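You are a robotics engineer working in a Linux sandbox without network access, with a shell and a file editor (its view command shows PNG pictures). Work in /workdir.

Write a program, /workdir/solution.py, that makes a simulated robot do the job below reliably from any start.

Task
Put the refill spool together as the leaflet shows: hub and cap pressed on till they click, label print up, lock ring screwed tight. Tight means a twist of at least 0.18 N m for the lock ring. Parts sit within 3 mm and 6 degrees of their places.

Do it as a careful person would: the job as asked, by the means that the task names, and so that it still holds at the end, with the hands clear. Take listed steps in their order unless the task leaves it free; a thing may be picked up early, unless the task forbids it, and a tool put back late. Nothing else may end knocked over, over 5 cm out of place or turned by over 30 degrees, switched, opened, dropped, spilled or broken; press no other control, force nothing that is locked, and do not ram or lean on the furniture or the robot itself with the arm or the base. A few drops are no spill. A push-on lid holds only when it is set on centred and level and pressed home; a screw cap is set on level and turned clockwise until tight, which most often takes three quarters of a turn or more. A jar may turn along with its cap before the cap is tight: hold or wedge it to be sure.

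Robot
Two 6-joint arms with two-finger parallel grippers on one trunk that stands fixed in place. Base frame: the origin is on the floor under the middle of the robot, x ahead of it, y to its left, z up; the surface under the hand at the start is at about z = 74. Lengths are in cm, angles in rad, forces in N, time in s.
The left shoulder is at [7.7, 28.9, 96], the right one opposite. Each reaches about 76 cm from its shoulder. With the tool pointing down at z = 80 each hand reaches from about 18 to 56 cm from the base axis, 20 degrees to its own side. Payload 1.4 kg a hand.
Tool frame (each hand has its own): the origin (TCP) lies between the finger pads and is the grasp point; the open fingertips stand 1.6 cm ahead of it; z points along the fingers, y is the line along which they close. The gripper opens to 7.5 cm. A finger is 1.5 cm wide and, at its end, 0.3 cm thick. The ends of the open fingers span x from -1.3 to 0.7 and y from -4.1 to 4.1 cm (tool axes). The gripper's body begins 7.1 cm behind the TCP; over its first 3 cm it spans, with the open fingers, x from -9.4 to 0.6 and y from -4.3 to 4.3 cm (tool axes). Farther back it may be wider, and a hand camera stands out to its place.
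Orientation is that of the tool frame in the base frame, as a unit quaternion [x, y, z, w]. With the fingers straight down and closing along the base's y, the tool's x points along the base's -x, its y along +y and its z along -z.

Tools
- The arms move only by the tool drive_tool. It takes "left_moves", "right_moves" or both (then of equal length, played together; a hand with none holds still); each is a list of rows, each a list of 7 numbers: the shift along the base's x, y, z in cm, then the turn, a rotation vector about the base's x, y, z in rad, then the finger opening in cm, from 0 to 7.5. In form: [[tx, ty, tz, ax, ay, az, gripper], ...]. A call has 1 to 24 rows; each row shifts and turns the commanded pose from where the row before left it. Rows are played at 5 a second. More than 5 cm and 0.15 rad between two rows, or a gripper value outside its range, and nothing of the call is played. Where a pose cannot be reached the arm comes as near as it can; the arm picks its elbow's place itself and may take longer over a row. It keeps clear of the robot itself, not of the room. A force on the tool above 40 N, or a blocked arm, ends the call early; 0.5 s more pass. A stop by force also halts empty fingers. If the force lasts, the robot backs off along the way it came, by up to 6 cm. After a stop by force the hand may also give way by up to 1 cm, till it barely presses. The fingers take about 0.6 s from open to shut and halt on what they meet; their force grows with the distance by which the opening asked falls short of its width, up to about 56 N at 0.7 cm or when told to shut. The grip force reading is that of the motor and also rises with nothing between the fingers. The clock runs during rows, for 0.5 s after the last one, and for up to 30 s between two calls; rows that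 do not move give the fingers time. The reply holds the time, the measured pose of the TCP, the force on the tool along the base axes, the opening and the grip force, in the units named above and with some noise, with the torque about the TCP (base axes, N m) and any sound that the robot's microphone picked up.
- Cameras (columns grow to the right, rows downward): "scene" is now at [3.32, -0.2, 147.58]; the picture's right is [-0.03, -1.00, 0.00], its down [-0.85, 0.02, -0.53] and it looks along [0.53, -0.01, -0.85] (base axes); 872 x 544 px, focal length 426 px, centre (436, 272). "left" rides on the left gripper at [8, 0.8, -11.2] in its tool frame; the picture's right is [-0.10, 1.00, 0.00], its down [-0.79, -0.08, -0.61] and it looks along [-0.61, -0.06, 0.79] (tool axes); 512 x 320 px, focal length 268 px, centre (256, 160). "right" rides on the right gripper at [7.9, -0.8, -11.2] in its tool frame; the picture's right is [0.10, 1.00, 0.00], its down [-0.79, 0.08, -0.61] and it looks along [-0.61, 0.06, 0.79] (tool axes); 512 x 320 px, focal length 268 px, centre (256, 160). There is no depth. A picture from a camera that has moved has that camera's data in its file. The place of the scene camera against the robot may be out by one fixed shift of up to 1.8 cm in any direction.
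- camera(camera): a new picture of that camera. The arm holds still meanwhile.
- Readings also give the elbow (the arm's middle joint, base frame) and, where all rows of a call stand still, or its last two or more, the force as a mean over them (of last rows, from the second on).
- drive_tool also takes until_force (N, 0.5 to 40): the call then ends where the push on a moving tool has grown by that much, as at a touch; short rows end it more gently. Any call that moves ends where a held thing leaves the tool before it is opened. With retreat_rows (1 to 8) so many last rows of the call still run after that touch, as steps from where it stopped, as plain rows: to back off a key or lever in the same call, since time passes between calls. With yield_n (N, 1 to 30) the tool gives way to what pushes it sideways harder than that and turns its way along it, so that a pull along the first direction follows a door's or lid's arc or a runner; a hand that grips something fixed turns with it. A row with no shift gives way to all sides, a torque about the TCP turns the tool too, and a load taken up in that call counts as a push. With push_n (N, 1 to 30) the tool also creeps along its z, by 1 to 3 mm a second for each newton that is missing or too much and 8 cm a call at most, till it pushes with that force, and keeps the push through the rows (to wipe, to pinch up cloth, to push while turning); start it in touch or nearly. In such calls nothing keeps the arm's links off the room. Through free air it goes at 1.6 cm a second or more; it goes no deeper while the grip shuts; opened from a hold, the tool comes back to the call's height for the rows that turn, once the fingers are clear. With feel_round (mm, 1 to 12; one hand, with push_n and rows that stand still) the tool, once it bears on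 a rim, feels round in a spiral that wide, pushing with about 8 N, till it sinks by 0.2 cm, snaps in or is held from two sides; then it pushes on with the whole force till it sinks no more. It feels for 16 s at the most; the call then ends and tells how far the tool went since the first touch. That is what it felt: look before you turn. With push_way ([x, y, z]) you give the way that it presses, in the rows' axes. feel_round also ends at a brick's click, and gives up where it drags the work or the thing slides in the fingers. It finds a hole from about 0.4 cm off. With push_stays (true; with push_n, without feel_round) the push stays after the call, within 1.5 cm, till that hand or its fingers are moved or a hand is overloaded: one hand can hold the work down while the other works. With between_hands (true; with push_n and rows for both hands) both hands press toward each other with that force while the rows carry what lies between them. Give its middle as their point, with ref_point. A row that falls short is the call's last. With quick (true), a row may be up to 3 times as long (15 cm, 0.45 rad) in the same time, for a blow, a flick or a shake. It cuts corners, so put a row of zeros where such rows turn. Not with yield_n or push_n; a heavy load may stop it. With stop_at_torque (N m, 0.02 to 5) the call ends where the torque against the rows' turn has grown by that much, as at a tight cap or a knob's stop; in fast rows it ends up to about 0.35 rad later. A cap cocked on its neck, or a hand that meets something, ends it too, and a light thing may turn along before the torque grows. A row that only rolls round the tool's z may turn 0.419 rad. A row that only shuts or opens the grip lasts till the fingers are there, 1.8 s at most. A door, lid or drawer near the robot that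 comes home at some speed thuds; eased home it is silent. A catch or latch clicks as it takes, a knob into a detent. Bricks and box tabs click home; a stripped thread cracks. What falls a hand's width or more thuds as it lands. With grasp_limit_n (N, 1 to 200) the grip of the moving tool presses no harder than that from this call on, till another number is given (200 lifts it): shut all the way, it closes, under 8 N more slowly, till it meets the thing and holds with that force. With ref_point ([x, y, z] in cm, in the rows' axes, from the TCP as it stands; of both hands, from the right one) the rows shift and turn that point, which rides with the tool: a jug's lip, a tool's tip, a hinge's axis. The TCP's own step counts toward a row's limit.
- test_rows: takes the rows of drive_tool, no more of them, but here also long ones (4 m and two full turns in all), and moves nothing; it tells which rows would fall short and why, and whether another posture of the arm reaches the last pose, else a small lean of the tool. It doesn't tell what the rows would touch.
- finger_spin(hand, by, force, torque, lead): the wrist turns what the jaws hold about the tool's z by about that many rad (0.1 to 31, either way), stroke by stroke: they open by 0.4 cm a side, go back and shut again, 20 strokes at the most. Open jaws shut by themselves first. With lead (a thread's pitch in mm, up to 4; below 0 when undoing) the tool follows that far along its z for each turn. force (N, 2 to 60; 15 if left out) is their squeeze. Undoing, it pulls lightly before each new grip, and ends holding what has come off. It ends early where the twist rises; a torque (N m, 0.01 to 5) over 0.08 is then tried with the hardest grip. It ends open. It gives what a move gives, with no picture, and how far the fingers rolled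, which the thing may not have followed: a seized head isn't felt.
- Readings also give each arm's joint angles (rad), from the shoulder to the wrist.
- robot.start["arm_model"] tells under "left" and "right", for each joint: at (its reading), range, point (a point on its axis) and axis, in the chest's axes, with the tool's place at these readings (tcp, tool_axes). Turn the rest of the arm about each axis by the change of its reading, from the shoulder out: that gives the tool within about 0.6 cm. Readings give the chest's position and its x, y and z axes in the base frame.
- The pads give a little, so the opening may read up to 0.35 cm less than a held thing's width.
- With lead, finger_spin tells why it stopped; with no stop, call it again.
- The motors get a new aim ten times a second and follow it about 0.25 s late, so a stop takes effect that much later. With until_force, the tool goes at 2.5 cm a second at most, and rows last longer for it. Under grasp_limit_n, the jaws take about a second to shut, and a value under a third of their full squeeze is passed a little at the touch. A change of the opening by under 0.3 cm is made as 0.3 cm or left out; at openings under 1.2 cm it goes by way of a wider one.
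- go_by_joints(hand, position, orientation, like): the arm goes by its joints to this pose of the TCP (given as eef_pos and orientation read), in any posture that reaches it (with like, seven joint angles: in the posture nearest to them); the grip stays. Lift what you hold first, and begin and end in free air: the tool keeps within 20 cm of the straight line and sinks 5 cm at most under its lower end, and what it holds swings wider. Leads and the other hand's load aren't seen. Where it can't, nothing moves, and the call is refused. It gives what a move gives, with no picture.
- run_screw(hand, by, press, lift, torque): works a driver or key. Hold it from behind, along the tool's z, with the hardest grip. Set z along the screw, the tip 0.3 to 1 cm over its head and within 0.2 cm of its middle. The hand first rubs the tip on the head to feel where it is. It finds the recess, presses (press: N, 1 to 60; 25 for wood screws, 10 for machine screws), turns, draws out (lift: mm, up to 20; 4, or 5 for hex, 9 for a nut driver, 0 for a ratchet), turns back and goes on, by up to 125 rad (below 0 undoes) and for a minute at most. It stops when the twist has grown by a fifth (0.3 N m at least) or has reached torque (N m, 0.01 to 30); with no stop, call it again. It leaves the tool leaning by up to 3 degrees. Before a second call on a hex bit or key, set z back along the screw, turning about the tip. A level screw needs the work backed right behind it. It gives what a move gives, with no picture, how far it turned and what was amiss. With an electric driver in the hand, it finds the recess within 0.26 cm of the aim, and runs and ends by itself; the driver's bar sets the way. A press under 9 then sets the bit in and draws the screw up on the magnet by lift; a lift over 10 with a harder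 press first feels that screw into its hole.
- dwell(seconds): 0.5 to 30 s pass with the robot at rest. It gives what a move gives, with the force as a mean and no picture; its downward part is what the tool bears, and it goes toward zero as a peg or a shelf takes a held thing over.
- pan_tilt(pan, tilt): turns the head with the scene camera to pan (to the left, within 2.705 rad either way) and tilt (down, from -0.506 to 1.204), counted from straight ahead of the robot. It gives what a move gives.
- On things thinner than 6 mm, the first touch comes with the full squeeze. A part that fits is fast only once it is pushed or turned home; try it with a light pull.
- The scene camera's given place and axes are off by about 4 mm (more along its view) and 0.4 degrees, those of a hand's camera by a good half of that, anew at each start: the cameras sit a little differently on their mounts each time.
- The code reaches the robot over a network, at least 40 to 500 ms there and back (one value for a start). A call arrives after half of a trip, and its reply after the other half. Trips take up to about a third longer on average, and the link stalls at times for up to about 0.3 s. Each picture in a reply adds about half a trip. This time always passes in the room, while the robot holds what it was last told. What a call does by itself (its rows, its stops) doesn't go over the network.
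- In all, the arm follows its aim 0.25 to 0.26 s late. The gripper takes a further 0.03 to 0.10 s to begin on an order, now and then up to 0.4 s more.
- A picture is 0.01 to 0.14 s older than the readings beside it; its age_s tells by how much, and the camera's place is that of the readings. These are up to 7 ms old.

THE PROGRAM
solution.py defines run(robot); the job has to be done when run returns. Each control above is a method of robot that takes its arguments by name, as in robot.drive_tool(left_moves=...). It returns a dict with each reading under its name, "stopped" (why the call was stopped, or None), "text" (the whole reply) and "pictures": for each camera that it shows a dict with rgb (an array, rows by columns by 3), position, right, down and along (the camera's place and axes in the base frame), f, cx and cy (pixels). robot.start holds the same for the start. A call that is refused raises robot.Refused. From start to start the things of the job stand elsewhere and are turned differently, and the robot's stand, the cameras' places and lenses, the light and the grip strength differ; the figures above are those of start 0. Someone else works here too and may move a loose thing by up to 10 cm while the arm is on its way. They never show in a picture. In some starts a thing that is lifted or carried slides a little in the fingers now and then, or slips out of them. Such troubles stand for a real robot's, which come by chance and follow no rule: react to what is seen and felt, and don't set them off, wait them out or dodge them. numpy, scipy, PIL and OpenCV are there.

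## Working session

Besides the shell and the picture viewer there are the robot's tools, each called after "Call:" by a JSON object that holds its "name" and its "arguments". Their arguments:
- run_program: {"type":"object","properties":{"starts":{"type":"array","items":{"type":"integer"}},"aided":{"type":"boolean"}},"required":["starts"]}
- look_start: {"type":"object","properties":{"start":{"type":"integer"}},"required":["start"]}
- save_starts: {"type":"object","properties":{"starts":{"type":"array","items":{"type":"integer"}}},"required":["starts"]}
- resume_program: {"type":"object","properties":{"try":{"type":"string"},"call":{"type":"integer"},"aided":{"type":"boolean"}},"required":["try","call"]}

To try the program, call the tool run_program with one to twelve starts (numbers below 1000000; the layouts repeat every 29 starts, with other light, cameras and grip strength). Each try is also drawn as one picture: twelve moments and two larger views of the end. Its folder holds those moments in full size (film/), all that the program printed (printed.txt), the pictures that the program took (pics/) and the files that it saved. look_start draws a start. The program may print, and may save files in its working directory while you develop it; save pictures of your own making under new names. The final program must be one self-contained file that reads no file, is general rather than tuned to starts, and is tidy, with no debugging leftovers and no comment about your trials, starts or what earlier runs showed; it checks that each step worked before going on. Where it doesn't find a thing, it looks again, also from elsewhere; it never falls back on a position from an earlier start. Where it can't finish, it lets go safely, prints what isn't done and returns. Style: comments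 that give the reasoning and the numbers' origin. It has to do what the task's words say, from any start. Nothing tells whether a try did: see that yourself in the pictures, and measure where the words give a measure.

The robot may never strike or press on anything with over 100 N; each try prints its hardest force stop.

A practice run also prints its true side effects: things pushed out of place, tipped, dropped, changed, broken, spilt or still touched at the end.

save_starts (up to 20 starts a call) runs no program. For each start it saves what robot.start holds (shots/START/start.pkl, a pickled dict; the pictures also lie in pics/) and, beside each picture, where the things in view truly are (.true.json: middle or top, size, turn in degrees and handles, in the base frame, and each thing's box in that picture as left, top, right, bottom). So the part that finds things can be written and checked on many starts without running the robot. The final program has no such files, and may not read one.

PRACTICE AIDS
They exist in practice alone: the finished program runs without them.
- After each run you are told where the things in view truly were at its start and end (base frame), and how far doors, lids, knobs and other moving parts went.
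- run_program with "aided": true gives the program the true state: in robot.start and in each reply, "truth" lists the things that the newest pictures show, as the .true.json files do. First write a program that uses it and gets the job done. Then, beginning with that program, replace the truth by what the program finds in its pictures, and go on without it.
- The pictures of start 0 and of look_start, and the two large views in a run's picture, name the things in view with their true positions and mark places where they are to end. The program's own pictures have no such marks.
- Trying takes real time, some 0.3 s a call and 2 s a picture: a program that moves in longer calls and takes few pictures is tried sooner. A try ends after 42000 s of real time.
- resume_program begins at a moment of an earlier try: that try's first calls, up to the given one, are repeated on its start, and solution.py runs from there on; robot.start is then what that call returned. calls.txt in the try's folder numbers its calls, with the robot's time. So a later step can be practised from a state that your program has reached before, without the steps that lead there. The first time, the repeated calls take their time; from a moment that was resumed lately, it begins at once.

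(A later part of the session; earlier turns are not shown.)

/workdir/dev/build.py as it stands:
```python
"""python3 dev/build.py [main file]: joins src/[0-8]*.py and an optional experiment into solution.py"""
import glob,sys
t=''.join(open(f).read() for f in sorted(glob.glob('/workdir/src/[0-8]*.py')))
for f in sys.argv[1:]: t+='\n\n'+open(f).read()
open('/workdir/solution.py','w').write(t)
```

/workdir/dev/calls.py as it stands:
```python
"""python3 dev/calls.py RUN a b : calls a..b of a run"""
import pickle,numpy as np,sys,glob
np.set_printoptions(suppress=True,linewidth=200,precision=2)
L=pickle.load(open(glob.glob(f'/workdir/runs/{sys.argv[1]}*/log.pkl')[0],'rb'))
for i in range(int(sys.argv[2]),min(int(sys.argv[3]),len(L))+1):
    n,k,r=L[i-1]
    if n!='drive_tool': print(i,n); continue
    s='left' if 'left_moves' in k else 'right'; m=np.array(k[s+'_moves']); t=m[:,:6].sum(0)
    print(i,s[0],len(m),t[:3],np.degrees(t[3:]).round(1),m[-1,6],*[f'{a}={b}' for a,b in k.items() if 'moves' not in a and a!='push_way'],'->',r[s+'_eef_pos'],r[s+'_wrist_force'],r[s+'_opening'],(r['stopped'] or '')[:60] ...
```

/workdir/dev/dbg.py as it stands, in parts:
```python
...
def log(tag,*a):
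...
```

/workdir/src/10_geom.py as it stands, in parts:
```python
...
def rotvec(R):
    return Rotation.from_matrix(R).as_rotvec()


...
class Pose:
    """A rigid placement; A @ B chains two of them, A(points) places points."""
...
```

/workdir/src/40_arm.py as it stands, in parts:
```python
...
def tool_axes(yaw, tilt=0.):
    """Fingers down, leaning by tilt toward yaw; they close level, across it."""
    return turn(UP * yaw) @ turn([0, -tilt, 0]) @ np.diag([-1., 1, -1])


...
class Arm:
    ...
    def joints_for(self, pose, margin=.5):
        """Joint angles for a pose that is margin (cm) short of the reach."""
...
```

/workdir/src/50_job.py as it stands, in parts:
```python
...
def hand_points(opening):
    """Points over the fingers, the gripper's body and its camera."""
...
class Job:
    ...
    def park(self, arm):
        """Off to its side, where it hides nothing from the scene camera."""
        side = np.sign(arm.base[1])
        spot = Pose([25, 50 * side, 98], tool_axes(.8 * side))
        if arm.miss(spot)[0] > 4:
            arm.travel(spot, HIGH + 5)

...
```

```bash
cd /workdir; python3 dev/calls.py 028_start9 180 186; python3 dev/calls.py 028_start9 199 201;  python3 dev/calls.py 028_start9 224 228; python3 - <<'E'
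import pickle,numpy as np
L=pickle.load(open('/workdir/runs/028_start9/log.pkl','rb'))
for i in (186,200,243,295): 
    r=L[i-1][2]; print([l for l in r['text'].split('\n') if not l.startswith(('time_s','left','right','chest','head'))], r['left_joint angles'],r['right_joint angles'])
E
python3 dev/calls.py 028_start8 608 614; python3 dev/calls.py 028_start8 657 661;  awk '$1>=741' runs/028_start8/debug.txt | grep -vE "load|spot upper|neck" | cut -c1-160 | head -24
```

```text
180 r 2 [-0.14  0.14 -0.4 ] [-0.2  0.1 -0.1] 7.5 -> [22.07, -1.41, 82.57] [0.2, 0.5, 0.5] 7.5  
181 r 1 [-0.1  -0.03 -0.35] [-0.4  0.2 -0.1] 7.5 -> [21.93, -1.52, 82.17] [0.3, -0.9, 1.0] 7.5  
182 r 2 [ 0.05  0.15 -0.64] [-0.1 -0.  -0.1] 7.5 -> [21.88, -1.59, 81.99] [0.1, -0.3, 0.2] 7.5  
183 r 1 [ 0.04  0.11 -0.68] [-0.2  0.1 -0.2] 7.5 -> [21.88, -1.59, 81.99] [0.1, -0.8, 0.1] 7.5  
184 r 1 [ 0.04  0.11 -0.68] [-0.2  0.1 -0.2] 7.5 -> [21.88, -1.59, 81.99] [-0.9, -0.7, 0.1] 7.5  
185 r 1 [ 0.04  0.11 -0.68] [-0.2  0.1 -0.2] 7.5 -> [21.87, -1.59, 81.99] [0.2, -1.2, 0.4] 7.5  
186 r 1 [ 0.04  0.11 -0.68] [-0.2  0.1 -0.2] 7.5 -> [21.87, -1.59, 81.98] [-0.8, -0.9, 0.8] 7.5  
199 r 1 [ 0.06  0.1  -0.67] [-0.2  0.1 -0.2] 7.5 -> [21.84, -1.56, 81.96] [-0.3, -1.5, -0.4] 7.5  
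200 r 1 [ 0.07  0.09 -0.67] [-0.2  0.1 -0.2] 7.5 -> [21.84, -1.56, 81.96] [0.1, -0.5, 0.7] 7.5  
201 r 1 [ 0.07  0.09 -0.67] [-0.2  0.1 -0.2] 7.5 -> [21.84, -1.56, 81.96] [-1.1, -0.5, 0.4] 7.5  
224 l 1 [-0.13  0.07 -0.32] [ 0.5  0.1 -0.1] 7.5 -> [22.21, -4.53, 82.18] [-1.0, 1.5, 0.9] 7.5  
225 l 2 [-0.11  0.05 -0.72] [ 0.6  0.2 -0.1] 7.5 -> [22.16, -4.48, 81.4] [-0.2, 1.2, 0.8] 7.5  
226 l 2 [-0.03 -0.07 -0.7 ] [ 0.3  0.  -0.1] 7.5 -> [22.06, -4.4, 80.73] [-1.2, 2.2, 0.4] 7.5  
227 l 1 [ 0.03 -0.1  -0.7 ] [ 0.2 -0.  -0.1] 7.5 -> [22.09, -4.4, 80.66] [-1.1, 1.2, 0.4] 7.5  
228 l 1 [ 0.   -0.1  -0.68] [ 0.2 -0.  -0.1] 7.5 -> [22.09, -4.41, 80.66] [-0.7, 2.2, 0.5] 7.5  
[] [-0.78, 0.166, 0.0, 1.623, 1.321, 1.539, 0.028] [1.058, 0.475, 0.0, 1.888, 0.719, 1.573, 0.033]
[] [-0.78, 0.164, 0.0, 1.623, 1.321, 1.539, 0.028] [1.058, 0.476, 0.0, 1.888, 0.719, 1.573, 0.033]
[] [1.119, 0.731, 0.0, 1.531, 0.876, 1.538, 0.016] [-0.775, 0.112, 0.0, 1.648, 1.311, 1.574, 0.054]
[] [-0.785, 0.162, 0.0, 1.634, 1.312, 1.539, 0.037] [1.138, 0.393, 0.0, 1.923, 0.759, 1.571, -0.641]
608 l 3 [0.   0.   0.89] [0. 0. 0.] 0.0 -> [25.14, 5.84, 79.88] [-1.1, 1.9, 4.4] 2.75  
609 l 3 [0.   0.   0.63] [0. 0. 0.] 0.0 -> [25.22, 5.89, 79.94] [-0.2, 0.5, 2.2] 2.75  
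610 l 2 [0. 0. 0.] [0. 0. 0.] 3.9 -> [25.21, 5.9, 79.94] [-0.9, -0.1, 0.9] 3.88  
611 l 5 [ 0.14 -0.32  4.37] [-1.  -0.4  0. ] 3.9 -> [25.19, 5.74, 83.55] [0.1, 0.1, -1.4] 3.88  
612 camera
613 l 9 [-6.93  8.38  9.84] [-0.6 -0.4  0.1] 7.5 -> [25.1, 5.66, 83.78] [-1.0, 0.8, 0.6] 7.48 stopped in row 3 (left hand): the arm was blocked (arm near  
614 l 3 [0. 0. 0.] [0. 0. 0.] 7.5 -> [25.1, 5.65, 83.78] [-0.2, 0.8, 0.0] 7.48  
657 l 2 [0. 0. 0.] [0. 0. 0.] 3.9 -> [24.24, 7.47, 77.85] [-0.5, 0.2, 0.5] 3.88  
658 l 5 [ 0.12 -0.27  4.3 ] [-0.8 -0.4 -0. ] 3.9 -> [24.37, 7.22, 81.36] [0.5, -1.1, -0.9] 3.88  
659 camera
660 l 9 [-5.1   6.19 12.17] [-0.1 -0.   0.1] 7.5 -> [24.33, 7.18, 81.38] [-0.6, 0.0, 0.2] 7.48 stopped in row 2 (left hand): the arm was blocked (arm near  
661 l 3 [0. 0. 0.] [0. 0. 0.] 7.5 -> [24.33, 7.18, 81.38] [-0.1, 0.4, -0.7] 7.48  
SNAP 23
SNAP 65
SNAP 158
SNAP 212
SNAP 259
SNAP 304
SNAP 540
SNAP 718
741 r DROP cap true [ 59.7 -11.3  73.9] t90 0.59
741 r SETBACK test drop
748 r survey cap true [ 59.7 -11.3  73.9] t90 s0.79 [ 58.22 -12.19  75.92] lean[46.45 33.54]
751 r spot cap true [ 59.7 -11.3  73.9] t90 s0.89 [ 59.09 -12.62  75.83] lean[45.53 34.76]
754 r spot cap true [ 59.7 -11.3  73.9] t90 s0.89 [ 59.27 -12.68  75.79] lean[45.55 34.74]
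756 r grasp [ 0.6   0.35 -1.  ]
762 r state [ 0.11 -0.   -0.06] p[ 60.01 -12.2   76.55] F[-5.8 -2.1  1.4] Tz -0.01 op 5.95 gf 0.2 stops so far: 2
764 r shut p[ 60.23 -12.64  76.54] F[-3.4 -0.8  0.6] Tz -0.03 op 3.74 gf 47.8 stops so far: 2
767 r aside 1.9 False
783 r spot cap true [26.   7.  73.6] t90 s0.92 [26.13  6.81 75.84] lean[-56.99   5.78]
790 l spot cap true [26.   7.  73.6] t90 s0.89 [26.23  5.96 75.94] lean[-57.04   5.4 ]
797 l spot cap true [26.   7.  73.6] t90 s0.31 [22.58 17.47 74.7 ] lean[26.4  19.81]
797 l SETBACK the cap is not in sight
804 l survey cap true [26.   7.  73.6] t90 s0.91 [26.55  6.46 75.73] lean[-46.41   8.65]
807 r spot cap true [26.   7.  73.6] t90 s0.88 [26.39  6.72 76.1 ] lean[-56.96   6.19]
813 l spot cap true [26.   7.  73.6] t90 s0.89 [26.25  5.94 75.96] lean[-57.05   5.28]
```

View /workdir/runs/028_start9/film.png

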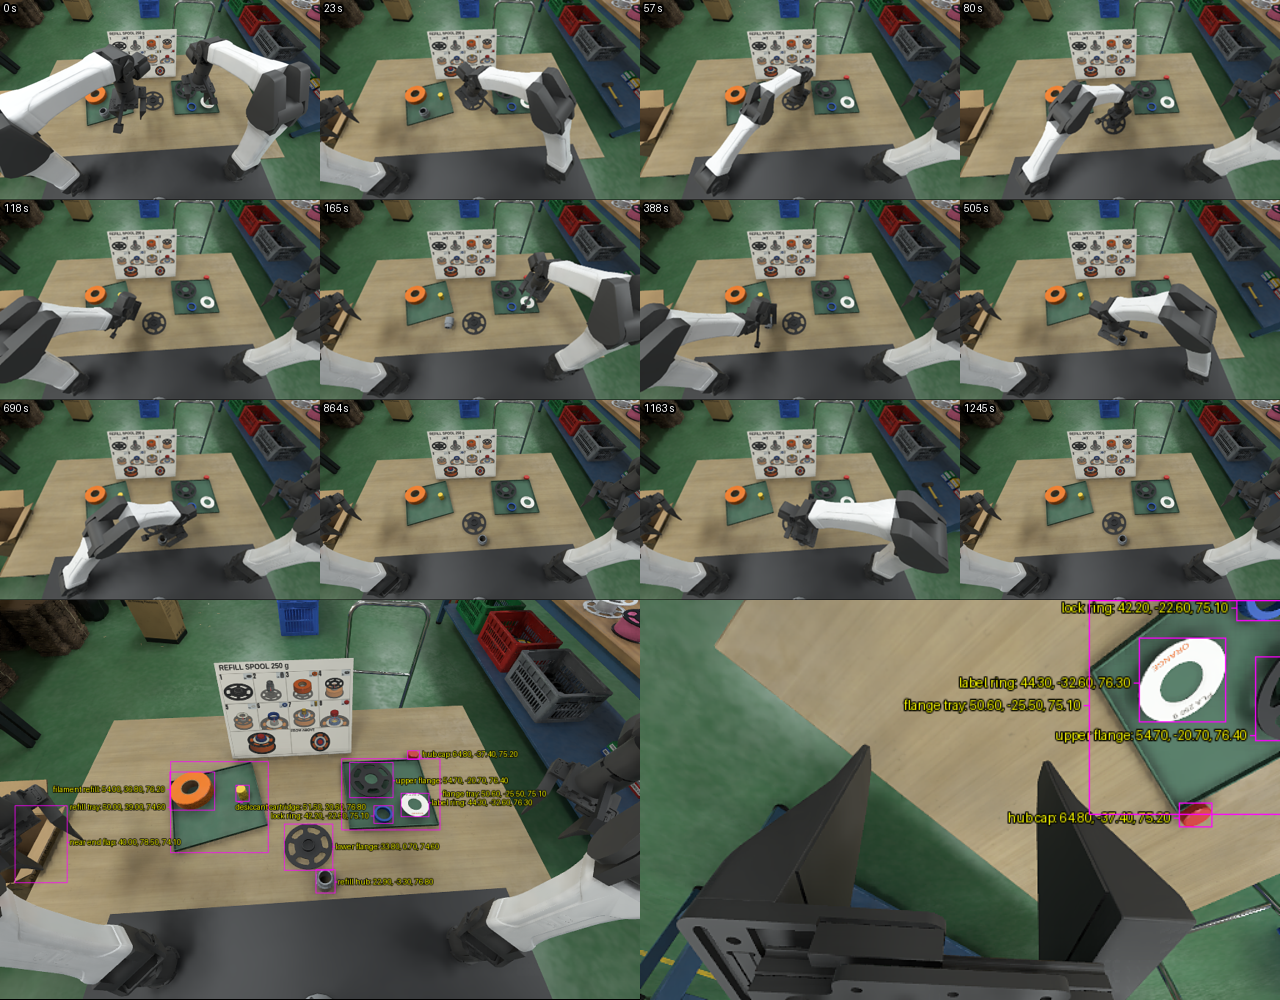

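```bash
cd /workdir; cat > dev/e5.py <<'E'
def run(robot):
    job=Job(robot); arm=job.arms[1]; job.park(job.arms[0]); out=[]; shown=0
    for y in (-2,-16):
      for yaw,tilt in ((0,0),(0,.7),(0,-.5),(.8,0),(.8,.7),(1.57,0),(1.57,.7),(2.4,0),(.8,-.6)):
        for z in (76.5,81,88) if y==-2 else (76.5,):
            def ok(x):
                R=tool_axes(yaw,tilt); a=Pose([36,y,z],R); t=arm.read
                if arm.joints_for(Pose([x,y,z],R),0) is None: return None
                rows=[[*map(float,np.r_[a.p-t.p,rotvec(R@t.R.T)]),7.5],[x-36.,0,0,0,0,0,7.5]]
                return robot.test_rows(right_moves=rows)
            lo,hi=12,34
            for _ in range(6):
                x=(lo+hi)/2; r=ok(x)
                if r is not None and shown<5: shown+=1; print(x,{k:v for k,v in r.items() if k!='pictures'})
                txt='' if r is None else r['text']
                if r is None or 'body' in txt or 'itself' in txt: lo=x; why='ik' if r is None else 'body'
                else: hi=x
            P=Pose([hi,y,z],tool_axes(yaw,tilt))(hand_points(7.5)); k=P[:,0].argmin()
            out.append(f"y{y} yaw{yaw} tilt{tilt} z{z}: x>={hi:.1f} {why} nearest point {P[k].round(1)}")
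    open('probe.txt','w').write('\n'.join(out))
E
python3 dev/build.py dev/e5.py
```

```text
(no output)
```

Call:
{"name": "run_program", "arguments": {"starts": [9], "aided": true}}

```text
start 9: the program ran to its end; ended at 39 s after 198 calls; force stops 0; side effects: none; picture: runs/029_start9/film.png
truly, at the start (base frame, cm): lower flange middle [48.9, 0.9, 74.6], turned -62.0 degrees; filament refill middle [54.0, 36.8, 76.2], turned 160.0 degrees; upper flange middle [54.7, -20.7, 76.4], turned -91.0 degrees; label ring middle [44.3, -32.6, 76.3], turned -91.0 degrees; desiccant cartridge middle [51.5, 20.6, 76.8], turned 2.0 degrees; refill hub middle [40.5, 29.1, 77.2], turned 2.0 degrees; lock ring middle [42.2, -22.6, 75.1], turned 12.0 degrees; hub cap middle [64.8, -37.4, 75.2], turned 177.0 degrees; flange tray middle [50.6, -25.5, 75.1], turned -91.0 degrees; refill tray middle [50.0, 29.0, 74.6], turned -75.0 degrees
truly, at the end (base frame, cm): lower flange middle [48.9, 0.9, 74.6], turned -62.0 degrees; filament refill middle [54.0, 36.8, 76.2], turned 160.0 degrees; upper flange middle [54.7, -20.7, 76.4], turned -91.0 degrees; label ring middle [44.3, -32.6, 76.3], turned -91.0 degrees; desiccant cartridge middle [51.5, 20.6, 76.8], turned 2.0 degrees; refill hub middle [40.5, 29.1, 77.2], turned 2.0 degrees; lock ring middle [42.2, -22.6, 75.1], turned 12.0 degrees; hub cap middle [64.8, -37.4, 75.2], turned 177.0 degrees; flange tray middle [50.6, -25.5, 75.1], turned -91.0 degrees; near end flap middle [40.0, 78.5, 74.1], turned to 150.0 degrees (shut 0.0, open 170.0); refill tray middle [50.0, 29.0, 74.6], turned -75.0 degrees
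truly, parts that move: near end flap turns from 0 (shut) to 170 (open) degrees: 150 at the start, 150 to 150 on the way, 150 at the end
5, 29.1, 77.2], 'size': [5.0, 5.0, 5.6], 'yaw': 2.0, 'tilt': 0, 'foot_top_z': [74.4, 80.0]}, {'name': 'lock ring', 'centre': [42.2, -22.6, 75.1], 'size': [5.5, 5.5, 1.4], 'yaw': 12.0, 'tilt': 0, 'foot_top_z': [74.4, 75.8]}, {'name': 'hub cap', 'centre': [64.8, -37.4, 75.2], 'size': [3.8, 3.8, 1.8], 'yaw': 177.0, 'tilt': 12, 'foot_top_z': [73.9, 76.5]}, {'name': 'flange tray', 'centre': [50.6, -25.5, 75.1], 'size': [27.0, 25.5, 2.2], 'yaw': -91.0, 'tilt': 0, 'foot_top_z': [74.0, 76.2]}, {'name': 'refill tray', 'centre': [50.0, 29.0, 74.6], 'size': [27.0, 25.5, 1.2], 'yaw': -75.0, 'tilt': 0, 'foot_top_z': [74.0, 75.2]}]}
16.8125 {'stopped': None, 'text': "right hand would fall short: row 2 (row 2: the arm would meet the robot's body; short by 0.3 cm and 0.0 rad; no clear posture reaches the last pose from here; it does with the tool turned by [-0.192, 0.192, 0.0] rad about the base axes)", 'right hand would fall short': "row 2 (row 2: the arm would meet the robot's body; short by 0.3 cm and 0.0 rad; no clear posture reaches the last pose from here; it does with the tool turned by [-0.192, 0.192, 0.0] rad about the base axes)", 'truth': [{'name': 'lower flange', 'centre': [48.9, 0.9, 74.6], 'size': [14.0, 14.0, 1.2], 'yaw': -62.0, 'tilt': 0, 'foot_top_z': [74.0, 75.2]}, {'name': 'filament refill', 'centre': [54.0, 36.8, 76.2], 'size': [12.4, 12.4, 3.6], 'yaw': 160.0, 'tilt': 0, 'foot_top_z': [74.4, 78.0]}, {'name': 'upper flange', 'centre': [54.7, -20.7, 76.4], 'size': [14.0, 14.0, 0.4], 'yaw': -91.0, 'tilt': 0, 'foot_top_z': [76.2, 76.6]}, {'name': 'label ring', 'centre': [44.3, -32.6, 76.3], 'size': [8.4, 8.4, 0.2], 'yaw': -91.0, 'tilt':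 0, 'foot_top_z': [76.2, 76.4]}, {'name': 'desiccant cartridge', 'centre': [51.5, 20.6, 76.8], 'size': [2.9, 2.9, 4.8], 'yaw': 2.0, 'tilt': 0, 'foot_top_z': [74.4, 79.2]}, {'name': 'refill hub', 'centre': [40.5, 29.1, 77.2], 'size': [5.0, 5.0, 5.6], 'yaw': 2.0, 'tilt': 0, 'foot_top_z': [74.4, 80.0]}, {'name': 'lock ring', 'centre': [42.2, -22.6, 75.1], 'size': [5.5, 5.5, 1.4], 'yaw': 12.0, 'tilt': 0, 'foot_top_z': [74.4, 75.8]}, {'name': 'hub cap', 'centre': [64.8, -37.4, 75.2], 'size': [3.8, 3.8, 1.8], 'yaw': 177.0, 'tilt': 12, 'foot_top_z': [73.9, 76.5]}, {'name': 'flange tray', 'centre': [50.6, -25.5, 75.1], 'size': [27.0, 25.5, 2.2], 'yaw': -91.0, 'tilt': 0, 'foot_top_z': [74.0, 76.2]}, {'name': 'refill tray', 'centre': [50.0, 29.0, 74.6], 'size': [27.0, 25.5, 1.2], 'yaw': -75.0, 'tilt': 0, 'foot_top_z': [74.0, 75.2]}]}
```

```bash
cd /workdir; cat runs/029_start9/probe.txt
```

```text
y-2 yaw0 tilt0 z76.5: x>=17.2 body nearest point [ 6.2 -5.  88.5]
y-2 yaw0 tilt0 z81: x>=16.8 body nearest point [ 5.8 -5.  93. ]
y-2 yaw0 tilt0 z88: x>=12.3 body nearest point [  1.3  -5.  100. ]
y-2 yaw0 tilt0.7 z76.5: x>=31.9 body nearest point [15.8 -5.  78.6]
y-2 yaw0 tilt0.7 z81: x>=32.3 body nearest point [16.1 -5.  83.1]
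y-2 yaw0 tilt0.7 z88: x>=13.4 body nearest point [-2.8 -5.  90.1]
y-2 yaw0 tilt-0.5 z76.5: x>=12.3 body nearest point [ 7.9 -5.  90.3]
y-2 yaw0 tilt-0.5 z81: x>=12.3 body nearest point [ 7.9 -5.  94.8]
y-2 yaw0 tilt-0.5 z88: x>=12.3 body nearest point [  7.9  -5.  101.8]
y-2 yaw0.8 tilt0 z76.5: x>=21.3 body nearest point [11.5 -7.8 88.5]
y-2 yaw0.8 tilt0 z81: x>=20.9 body nearest point [11.1 -7.8 93. ]
y-2 yaw0.8 tilt0 z88: x>=12.3 body nearest point [  2.5  -7.8 100. ]
y-2 yaw0.8 tilt0.7 z76.5: x>=27.1 body nearest point [ 13.7 -11.5  78.6]
y-2 yaw0.8 tilt0.7 z81: x>=27.1 body nearest point [ 13.7 -11.5  83.1]
y-2 yaw0.8 tilt0.7 z88: x>=12.3 body nearest point [ -1.1 -11.5  90.1]
y-2 yaw1.57 tilt0 z76.5: x>=22.7 body nearest point [16.8 -2.7 81.5]
y-2 yaw1.57 tilt0 z81: x>=22.0 body nearest point [16.1 -2.7 86. ]
y-2 yaw1.57 tilt0 z88: x>=12.3 body nearest point [ 6.4 -2.7 93. ]
y-2 yaw1.57 tilt0.7 z76.5: x>=22.3 body nearest point [16.4 -5.7 79.9]
y-2 yaw1.57 tilt0.7 z81: x>=22.3 body nearest point [16.4 -5.7 84.4]
y-2 yaw1.57 tilt0.7 z88: x>=12.3 body nearest point [ 6.4 -5.7 91.4]
y-2 yaw2.4 tilt0 z76.5: x>=27.5 body nearest point [17.6  1.2 83.6]
y-2 yaw2.4 tilt0 z81: x>=26.1 body nearest point [16.3  1.2 88.1]
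y-2 yaw2.4 tilt0 z88: x>=12.3 body nearest point [ 2.5  1.2 95.1]
y-2 yaw0.8 tilt-0.6 z76.5: x>=34.0 ik nearest point [29.7 -2.1 90.7]
y-2 yaw0.8 tilt-0.6 z81: x>=34.0 ik nearest point [29.7 -2.1 95.2]
y-2 yaw0.8 tilt-0.6 z88: x>=34.0 ik nearest point [ 29.7  -2.1 102.2]
y-16 yaw0 tilt0 z76.5: x>=16.8 body nearest point [  5.8 -19.   88.5]
y-16 yaw0 tilt0.7 z76.5: x>=32.3 body nearest point [ 16.1 -19.   78.6]
y-16 yaw0 tilt-0.5 z76.5: x>=15.4 body nearest point [ 11.  -19.   90.3]
y-16 yaw0.8 tilt0 z76.5: x>=21.3 body nearest point [ 11.5 -21.8  88.5]
y-16 yaw0.8 tilt0.7 z76.5: x>=27.1 body nearest point [ 13.7 -25.5  78.6]
y-16 yaw1.57 tilt0 z76.5: x>=22.7 body nearest point [ 16.8 -16.7  81.5]
y-16 yaw1.57 tilt0.7 z76.5: x>=22.3 body nearest point [ 16.4 -19.7  79.9]
y-16 yaw2.4 tilt0 z76.5: x>=27.5 body nearest point [ 17.6 -12.8  83.6]
y-16 yaw0.8 tilt-0.6 z76.5: x>=19.2 body nearest point [ 15.  -16.1  90.7]
```

```bash
cd /workdir && wc -l src/*.py dev/*.py && cat src/10_geom.py src/20_parts.py
```

```text
    90 src/10_geom.py
   139 src/20_parts.py
   278 src/30_vision.py
   282 src/40_arm.py
   502 src/50_job.py
   383 src/60_steps.py
    24 dev/bias.py
     5 dev/build.py
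     9 dev/calls.py
    33 dev/calsec.py
    63 dev/dbg.py
    54 dev/e1.py
     9 dev/e2.py
    15 dev/e3.py
    22 dev/e4.py
    20 dev/e5.py
    18 dev/elbow.py
    21 dev/joints.py
    24 dev/kin0.py
    47 dev/lib.py
    11 dev/rel.py
    12 dev/sheet.py
     3 dev/show.py
     3 dev/sub.py
    16 dev/sum.py
   121 dev/vis0.py
  2204 total
import re
from collections import namedtuple
from functools import partial
from itertools import product

import cv2
import numpy as np
from scipy.spatial.transform import Rotation

UP = np.array([0., 0., 1.])


def unit(v):
    v = np.asarray(v, float)
    return v / np.maximum(np.linalg.norm(v, axis=-1, keepdims=True), 1e-9)


def turn(rotvec):
    return Rotation.from_rotvec(np.array(rotvec, float)).as_matrix()


def rotvec(R):
    return Rotation.from_matrix(R).as_rotvec()


def swing(a, b):
    """The smallest rotation that takes direction a to direction b."""
    a, b = unit(a), unit(b)
    axis = np.cross(a, b)
    return turn(unit(axis) * np.arctan2(np.linalg.norm(axis), a @ b))


def angle(a, b):
    return float(np.arccos(np.clip(unit(a) @ unit(b), -1, 1)))


def wrap(a, period=2 * np.pi):
    return (a + period / 2) % period - period / 2


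def heading(a):
    return np.array([np.cos(a), np.sin(a), 0.])


class Pose:
    """A rigid placement; A @ B chains two of them, A(points) places points."""

    def __init__(self, p=(0, 0, 0), R=None):
        self.p = np.array(p, float)
        self.R = np.eye(3) if R is None else np.array(R, float)

    def __matmul__(self, other):
        return Pose(self(other.p), self.R @ other.R)

    def __call__(self, points):
        return np.asarray(points, float) @ self.R.T + self.p

    @property
    def inv(self):
        return Pose(-self.p @ self.R, self.R.T)

    @property
    def axis(self):
        return self.R[:, 2]

    @property
    def spin(self):
        return float(np.arctan2(self.R[1, 0], self.R[0, 0]))

    def moved(self, shift):
        return Pose(self.p + shift, self.R)

    def raised(self, height):
        return self.moved(self.axis * height)

    def spun(self, a):
        return Pose(self.p, self.R @ turn(UP * a))


def between(a, b, share):
    return Pose(a.p + share * (b.p - a.p), turn(share * rotvec(b.R @ a.R.T)) @ a.R)


def polar(r, a, z):
    r, a, z = np.broadcast_arrays(r, a, z)
    return np.stack([r * np.cos(a), r * np.sin(a), z], -1).astype(float)


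def dot(a, b):
    return (a * b).sum(-1)


# ---------------------------------------------------------------------------
# The parts. All are round: each is its half section, (radius, height) in cm,
# measured from close pictures of the hand cameras.
# ---------------------------------------------------------------------------

# A flange has six windows, one every 60 degrees: radius, half angle (rad).
WINDOW = np.array([(4.0, .27), (4.35, .384), (5.4, .384), (5.8, .302)])
SECTOR = np.pi / 3


def in_window(points):
    r = np.hypot(points[..., 0], points[..., 1])
    a = abs(wrap(np.arctan2(points[..., 1], points[..., 0]), SECTOR))
    return a < np.interp(r, *WINDOW.T, left=-1, right=-1)


class Part:
    """A solid of revolution; its frame is at the middle of its underside."""

    def __init__(self, name, colour, section, creases=(), windows=False):
        self.name, self.colour = name, colour
        self.section = np.array(section, float)     # counter-clockwise
        self.creases = creases    # corners that also show by their shading
        self.windows = windows
        self.radius, self.height = self.section.max(0)
        self.faces = list(zip(self.section, np.roll(self.section, -1, 0)))
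        self.normals = np.array([unit([b[1] - a[1], a[0] - b[0]])
                                 for a, b in self.faces])

    def extent(self, pose):
        """The heights of its lowest and its highest point."""
        sin, cos = np.hypot(*pose.axis[:2]), pose.axis[2]
        z = pose.p[2] + self.section @ [[-sin, sin], [cos, cos]]
        return z.min(), z.max()

    def hides(self, points, eye):
        """Which points have this solid between them and the eye."""
        d = eye - points
        first = .06 / np.linalg.norm(d, axis=1)
        hit = np.zeros(len(points), bool)
        for (r0, z0), (r1, z1) in self.faces:
            if z0 == z1:
                t = (z0 - points[:, 2]) / np.where(d[:, 2] == 0, 1e-9, d[:, 2])
                q = points + t[:, None] * d
                r = np.hypot(q[:, 0], q[:, 1])
                on = (t > first) & (t < 1) & ((r - r0) * (r - r1) <= 0)
                hit |= on & ~in_window(q) if self.windows else on
            elif r0 or r1:
                slope = (r1 - r0) / (z1 - z0)
                r, dr = r0 + slope * (points[:, 2] - z0), slope * d[:, 2]
                a = dot(d[:, :2], d[:, :2]) - dr ** 2 + 1e-9
                b = dot(points[:, :2], d[:, :2]) - r * dr
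                disc = b ** 2 - a * (dot(points[:, :2], points[:, :2]) - r ** 2)
                for sign in (-1, 1):
                    t = (sign * np.sqrt(abs(disc)) - b) / a
                    z = points[:, 2] + t * d[:, 2]
                    hit |= ((disc > 0) & (t > first) & (t < 1)
                            & ((z - z0) * (z - z1) <= 0))
        return hit

    def edges(self, eye, windows=True):
        """Points of the edges seen from the eye: place, tangent, outward."""
        found = []
        for k, (r, z) in enumerate(self.section):
            n0, n1 = self.normals[k - 1], self.normals[k]
            if r == 0 or n0[0] * n1[1] - n0[1] * n1[0] < -.01:
                continue
            a = np.linspace(0, 2 * np.pi, int(np.clip(20 * r, 56, 120)), endpoint=False)
            at, n0, n1 = polar(r, a, z), polar(n0[0], a, n0[1]), polar(n1[0], a, n1[1])
            front0, front1 = dot(eye - at, n0) > 0, dot(eye - at, n1) > 0
            keep = (front0 != front1) | (front0 & (k in self.creases))
            found.append((at[keep], polar(1, a + np.pi / 2, 0)[keep], unit(n0 + n1)[keep]))
        far, bearing = np.hypot(eye[0], eye[1]), np.arctan2(eye[1], eye[0])
        for (r0, z0), (r1, z1) in self.faces:
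            if r0 == r1 and z1 - z0 > .5 and far > 1.05 * r0:
                z = np.arange(z0 + .1, z1 - .05, .2)
                for a in bearing + np.array([-1, 1]) * np.arccos(r0 / far):
                    found.append((polar(r0, a, z), np.tile(UP, (len(z), 1)), polar(1, a, 0 * z)))
        if self.windows and windows:
            found += self.window_edges(eye)
        at, along, out = (np.concatenate(x) for x in zip(*found))
        seen = ~self.hides(at + .03 * out, eye)
        return at[seen], along[seen], out[seen]

    @staticmethod
    def window_edges(eye):
        """A wall that faces the eye ends at the plate's underside."""
        corners = np.r_[WINDOW * [1, -1], WINDOW[::-1]]
        found = []
        for a, b in zip(corners, np.roll(corners, -1, 0)):
            n = int(np.linalg.norm(polar(*a, 0) - polar(*b, 0)) / .35)
            q = a + (np.arange(n)[:, None] + .5) / n * (b - a)
            q = np.concatenate([q + [0, k * SECTOR] for k in range(6)])
            at = polar(*q.T, 0)
            along = unit(polar(*(q + .01 * (b - a)).T, 0) - at)
            out = np.cross(UP, along)
            front = dot(eye - at, out) > 0
            at[:, 2] = np.where(front, 0, PLATE)
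            found.append((at, along, unit(out + np.where(front, -1, 1)[:, None] * UP)))
        return found

    def surface(self, eye):
        """Points spread over the faces seen from the eye."""
        a = np.arange(10) * np.pi / 5
        found = []
        for (p0, p1), n in zip(self.faces, self.normals):
            count = int(np.ceil(np.linalg.norm(p1 - p0) / 1.5 - .17))
            for k in range(count):
                r, z = p0 + (p1 - p0) * (k + .5) / count
                if not (self.windows and WINDOW[0, 0] - .3 < r < WINDOW[-1, 0] + .3):
                    at, out = polar(r, a + k, z), polar(n[0], a + k, n[1])
                    found.append((at + .02 * out)[dot(unit(eye - at), out) > .15])
        at = np.concatenate(found)
        return at[~self.hides(at, eye)]


PLATE = .4                  # thickness of a flange
LOWER = Part("lower flange", "dark", [
    (0, 0), (7, 0), (7, PLATE), (1.92, PLATE), (1.92, 1.02), (1.72, 1.2),
    (1.6, 1.2), (1.6, PLATE), (0, PLATE)], windows=True)
HUB = Part("hub", "grey", [
    (2.0, 0), (2.5, 0), (2.5, 3.42), (2.3, 3.6), (1.97, 3.6), (1.97, 5.48), (1.82, 5.6),
    (1.54, 5.6), (1.54, .85), (2.0, .85)], creases=(7,))
REFILL = Part("refill", "orange", [
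    (2.58, 0), (6.0, 0), (6.2, .2), (6.2, 3.38), (6.0, 3.6), (2.89, 3.6), (2.58, 3.6)],
    creases=(5, 6))
UPPER = Part("upper flange", "dark", [
    (2.1, 0), (7, 0), (7, PLATE), (2.1, PLATE)], windows=True)
LABEL = Part("label ring", "white", [(2.09, 0), (4.2, 0), (4.2, .2), (2.09, .2)])
RING = Part("lock ring", "blue", [
    (2.2, 0), (2.75, 0), (2.75, 1.4), (2.07, 1.4), (2.07, .13)], creases=(2, 3))
CARTRIDGE = Part("desiccant cartridge", "yellow", [
    (0, 0), (1.31, 0), (1.46, .15), (1.46, 4.65), (1.31, 4.8), (0, 4.8)])
CAP = Part("cap", "red", [
    (0, 0), (1.36, 0), (1.53, .17), (1.53, .58), (1.88, .58), (1.88, 1.59), (1.69, 1.8), (0, 1.8)],
    creases=(5, 6))
PARTS = (LOWER, HUB, REFILL, UPPER, LABEL, RING, CARTRIDGE, CAP)   # the leaflet's order
```

```bash
cd /workdir && cat src/40_arm.py
```

```text
# ---------------------------------------------------------------------------
# The arms.
# ---------------------------------------------------------------------------

class Setback(Exception):
    """A step went otherwise than planned; it may be tried again."""


class Ear:
    """Keeps track of the snap fits by their sounds."""

    def __init__(self):
        self.unsnapped = False      # the hub or the cap has yet to click home

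    def note(self, reply):
        for sound in re.findall("snap|pop", reply.get("heard") or ""):
            self.unsnapped = sound == "pop"


class Chain:
    """An arm's kinematics, from the robot's arm model."""

    def __init__(self, model, chest):
        self.used = [k for k, a in enumerate(model["axis"]) if np.linalg.norm(a) > .5]
        self.at, self.limits, points, axes = (
            np.array(model[key], float)[self.used] for key in ("at", "range", "point", "axis"))
        self.points, self.axes = chest(points), unit(axes) @ chest.R.T
        self.limits += [.08, -.08]
        self.limits[2, 0] = .5      # with a straighter elbow the readings are centimetres off
        u, _, v = np.linalg.svd(np.transpose(model["tool_axes"]))
        self.tool = chest @ Pose(model["tcp"], u @ v)

    def forward(self, q):
        """The tool's pose and the Jacobian."""
        R, t, points, axes = np.eye(3), np.zeros(3), [], []
        for axis, point, change in zip(self.axes, self.points, q - self.at):
            points.append(R @ point + t)
            axes.append(R @ axis)
            r = cv2.Rodrigues(axis * change)[0]
            t, R = t + R @ (point - r @ point), R @ r
        tool = Pose(t, R) @ self.tool
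        return tool, np.c_[np.cross(axes, tool.p - points), axes].T

    def inverse(self, pose, q):
        """Joint angles for the pose, clear of their limits, or None."""
        weight = np.array([1, 1, 1, 20, 20, 20.])
        for _ in range(25):
            tool, J = self.forward(q)
            miss = np.r_[pose.p - tool.p, cv2.Rodrigues(pose.R @ tool.R.T)[0].ravel()] * weight
            if abs(miss).max() < .02:
                return q
            J = J * weight[:, None]
            d = np.linalg.solve(J.T @ J + .3 * np.eye(6), J.T @ miss)
            q = np.clip(q + d * min(1, .6 / abs(d).max()), *self.limits.T)
        return None


def tool_axes(yaw, tilt=0.):
    """Fingers down, leaning by tilt toward yaw; they close level, across it."""
    return turn(UP * yaw) @ turn([0, -tilt, 0]) @ np.diag([-1., 1, -1])


# Friction keeps each joint so far (rad) behind its command, either way.
PLAY = np.array([3, 16, 7, 6, 4, 5]) / 1000


class Arm:
    def __init__(self, robot, side, ear):
        self.robot, self.side, self.ear = robot, side, ear
        start = robot.start
        chest = Pose(start["chest position"], np.transpose(start["chest axes"]))
        self.chain = Chain(start["arm_model"][side], chest)
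        # The joints' zeros are off by a degree or two each, which turns the
        # hand from its reading; flanges seen lying level tell by how much.
        self.zeros, self.zeros_cov = np.zeros(6), np.eye(6) * .03 ** 2
        self.shift = np.zeros(3)    # from its readings to the scene camera's frame
        self.mounts, self.offsets = [], []      # the camera's place on the hand
        self.note(start)
        self.grip = 7.5             # the opening last asked for
        self.lag = np.zeros(6)      # where each joint stands within its play
        self.view(start["pictures"][side])

    def note(self, reply):
        def value(name):
            return np.array(reply[f"{self.side}_{name}"], float)
        self.read = Pose(value("eef_pos"), Rotation.from_quat(value("orientation")).as_matrix())
        self.q = value("joint angles")[self.chain.used]
        self.opening, self.force = float(value("opening")), value("wrist_force")
        self.reply = reply

    def skew(self, q):
        return turn(self.chain.forward(q)[1][3:] @ self.zeros)

    @property
    def tool(self):
        return Pose(self.read.p + self.shift, self.skew(self.q) @ self.read.R)

    @property
    def base(self):
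        return self.chain.points[0] + self.shift

    def bearing(self, point):
        return np.arctan2(*(point - self.base)[1::-1])

    def joints_for(self, pose, margin=.5):
        """Joint angles for a pose that is margin (cm) short of the reach."""
        bearing = self.bearing(pose.p)
        roll = wrap(np.arctan2(pose.R[1, 1], pose.R[0, 1]) - np.pi / 2 - bearing)
        if np.linalg.norm((pose.p - self.base)[:2]) > 72 or abs(roll) > 2.2:
            return None
        mirror = np.sign(self.base[1])      # the two arms count their turns oppositely
        q = np.array([-mirror * bearing, .7, 1.3, 1., 1.57, mirror * roll])
        pose = Pose(pose.p - self.shift, self.skew(q).T @ pose.R)
        q = self.chain.inverse(pose.moved(heading(bearing) * margin), q)
        return None if q is None else self.chain.inverse(pose, q)

    def in_reach(self, pose):
        """The pose, drawn in toward the shoulder as far as needed."""
        for back in range(12):
            nearer = pose.moved(-back * heading(self.bearing(pose.p)))
            if self.joints_for(nearer, .1) is not None:
                return nearer
        return pose

    def drive(self, rows, **options):
        rows = [[*map(float, row), float(self.grip)] for row in rows]
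        for k in range(0, len(rows), 24):
            self.note(self.robot.drive_tool(**{self.side + "_moves": rows[k:k + 24]}, **options))
            self.ear.note(self.reply)
            if self.reply["stopped"]:
                break
        return self.reply["stopped"]

    def move(self, *poses, step=4.):
        """Go through the poses in straight lines."""
        at, rows, before = self.tool, [], self.q
        skew = self.skew(self.q)
        for pose in poses:
            row = np.r_[pose.p - at.p, skew.T @ rotvec(pose.R @ at.R.T)]
            n = int(max(np.linalg.norm(row[:3]) / step, np.linalg.norm(row[3:]) / .13)) + 1
            rows += [row / n] * n
            at = pose
        # A joint that turns back first has to cross its play; asking for that
        # at once keeps the tool on its line.
        J = self.chain.forward(self.q)[1]
        asked = np.linalg.lstsq(J, np.sum(rows, 0), rcond=1e-3)[0]
        extra = (PLAY * np.sign(asked) - self.lag) * np.clip(abs(asked) / .012 - .5, 0, .8)
        stopped = self.drive([J @ extra] * int(abs(extra).max() > .001) + rows)
        went = self.q - before
        self.lag = np.where(abs(went) > .02, PLAY * np.sign(went),
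                            np.clip(self.lag + extra + asked - went, -PLAY, PLAY))
        if stopped:
            raise Setback(f"the {self.side} arm was stopped: {stopped}")

    def miss(self, pose):
        tool = self.tool
        return np.linalg.norm(pose.p - tool.p), np.linalg.norm(rotvec(pose.R @ tool.R.T))

    def settle(self, pose):
        """The soft joints stop short, so the rest is asked for again. Sticking
        joints overshoot a small step, hence only a share of that."""
        for _ in range(5):
            far, turned = self.miss(pose)
            if far < .3 and turned < .025:
                break
            self.move(between(self.tool, pose, .7 if far < .6 else 1))

    def rise(self, height, step=2.):
        """Straight up until the TCP is at least so high."""
        goal = self.in_reach(Pose(np.r_[self.tool.p[:2], height], self.tool.R))
        for _ in range(4):
            if self.tool.p[2] < height - .4:
                self.move(goal, step=step)

    def nudge(self, goal, drop, point):
        """A small step down that steers a point of the tool frame toward the
        vertical it has at the goal. The elbow moves in jumps of 3 mm at the
        hand, so it rests, and the wrist makes up for it by a slight lean."""
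        tool = self.tool
        J = self.chain.forward(self.q)[1][:, [0, 1, 3, 4, 5]]
        effect = np.r_[J[:3] + np.cross(J[3:].T, tool.R @ point).T, 4 * J[3:]]
        wanted = np.r_[.7 * (goal(point) - tool(point))[:2], -drop, 2 * rotvec(goal.R @ tool.R.T)]
        step = J @ np.linalg.lstsq(effect, wanted, rcond=None)[0]
        self.move(Pose(tool.p + step[:3], turn(step[3:]) @ tool.R), step=1.)

    def line_up(self, goal, within=.1, point=NIB):
        """Down through free air till the point is on its place at the goal."""
        if np.linalg.norm((goal(point) - self.tool(point))[:2]) > .45:
            self.settle(Pose(np.r_[goal.p[:2], max(self.tool.p[2], goal.p[2])], goal.R))
        for _ in range(10):
            gap = goal(point) - self.tool(point)
            if np.linalg.norm(gap[:2]) < within and gap[2] > -.2 or self.force[2] > 6:
                break
            self.nudge(goal, np.clip(-gap[2], 0, .4), point)

    def descend(self, goal, step=.5, push=4., point=NIB):
        """Straight down to the goal or to a touch; tells how far is left."""
        free = np.clip(self.force[2], -1, 1)
        for _ in range(20):
            left = (self.tool(point) - goal(point))[2]
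            if left < .15 or self.force[2] - free > push:
                break
            self.nudge(goal, left / np.ceil(left / step), point)
        return left

    def push(self, force, rows=np.zeros((8, 6)), **options):
        """Press straight down, however the hand leans, through the rows."""
        return self.drive(rows, push_n=force, push_way=[0, 0, -1], **options)

    def roll(self, by, rate):
        """Rows that turn the hand clockwise about its own axis."""
        count = int(np.ceil(by / rate))
        return [np.r_[0, 0, 0, self.read.axis * by / count]] * count

    def ease(self, to=2.5):
        """Take back a command that lies deep under what the tool rests on."""
        for _ in range(8):
            if self.force[2] < to:
                break
            # The arm gives by about 1 cm for 5 N.
            rise = min(self.force[2] / 7, 4)
            self.drive([np.r_[UP * rise / 3, 0, 0, 0]] * 3)

    def travel(self, pose, height, step=4.):
        """Up to the height, across, and down to the pose."""
        goal = self.joints_for(pose, 0)
        if goal is None:
            raise Setback("the place is out of reach")
        self.rise(height)
        a = self.tool.p
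        b = self.in_reach(Pose(np.r_[pose.p[:2], max(pose.p[2], height)], pose.R)).p
        # Halfway the hand is turned as the joints would turn it, so that the
        # wrist does not take the short way round through its stop.
        middle = self.skew(self.q) @ self.chain.forward((self.q + goal) / 2)[0].R
        self.move(Pose((a + b) / 2, middle), Pose(b, pose.R), step=step)
        self.move(pose, step=min(step, 2.5))

    def set_grip(self, opening, **options):
        self.grip = float(np.clip(opening, 0, 7.5))
        self.drive(np.zeros((2, 6)), **options)

    def view(self, picture=None):
        """A picture of the hand camera, placed where the camera truly is."""
        picture = picture or self.robot.camera(camera=self.side)["pictures"][self.side]
        given = camera_pose(picture)
        empty = self.opening > 7.3 and len(self.mounts) < 9
        if empty:
            mount = self.read.inv @ given
            self.mounts.append(np.r_[mount.p, rotvec(mount.R)])
        mount = np.median(self.mounts, 0)
        mount = Pose(mount[:3], turn(mount[3:]))
        self.read = given @ mount.inv       # the arm creeps on after its reading
        tool = self.tool
        view = View(picture, tool @ mount)
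        # The camera sits some millimetres off its given place; the fingers
        # show by how much.
        if empty:
            offset, match = find_fingers(view, tool, self.opening)
            self.offsets += [offset] * int(match > .6)
        if self.offsets:
            view.pose = view.pose.moved(-tool.R @ np.median(self.offsets, 0))
        mask_gripper(view, tool, self.opening)
        return view

    def learn(self, rows, misses, noise):
        """A Kalman step for the joints' zeros: rows @ change = misses."""
        P = self.zeros_cov
        gain = P @ rows.T @ np.linalg.inv(rows @ P @ rows.T + noise ** 2 * np.eye(len(rows)))
        self.zeros, self.zeros_cov = self.zeros + gain @ misses, P - gain @ rows @ P

    def learn_level(self, axis):
        """This axis, as the camera has it, is truly upright."""
        self.learn(self.chain.forward(self.q)[1][3:5], np.cross(axis, UP)[:2], .005)

    def learn_heading(self, q0, lever0, q1, lever1, gap):
        """A thing at rest seemed to shift by gap between two sightings; the
        levers run from the TCP to it."""
        rows = [np.cross(self.chain.forward(q)[1][3:].T, lever).T
                for q, lever in ((q0, lever0), (q1, lever1))]
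        self.learn((rows[1] - rows[0])[:2], -gap[:2], .1)
```

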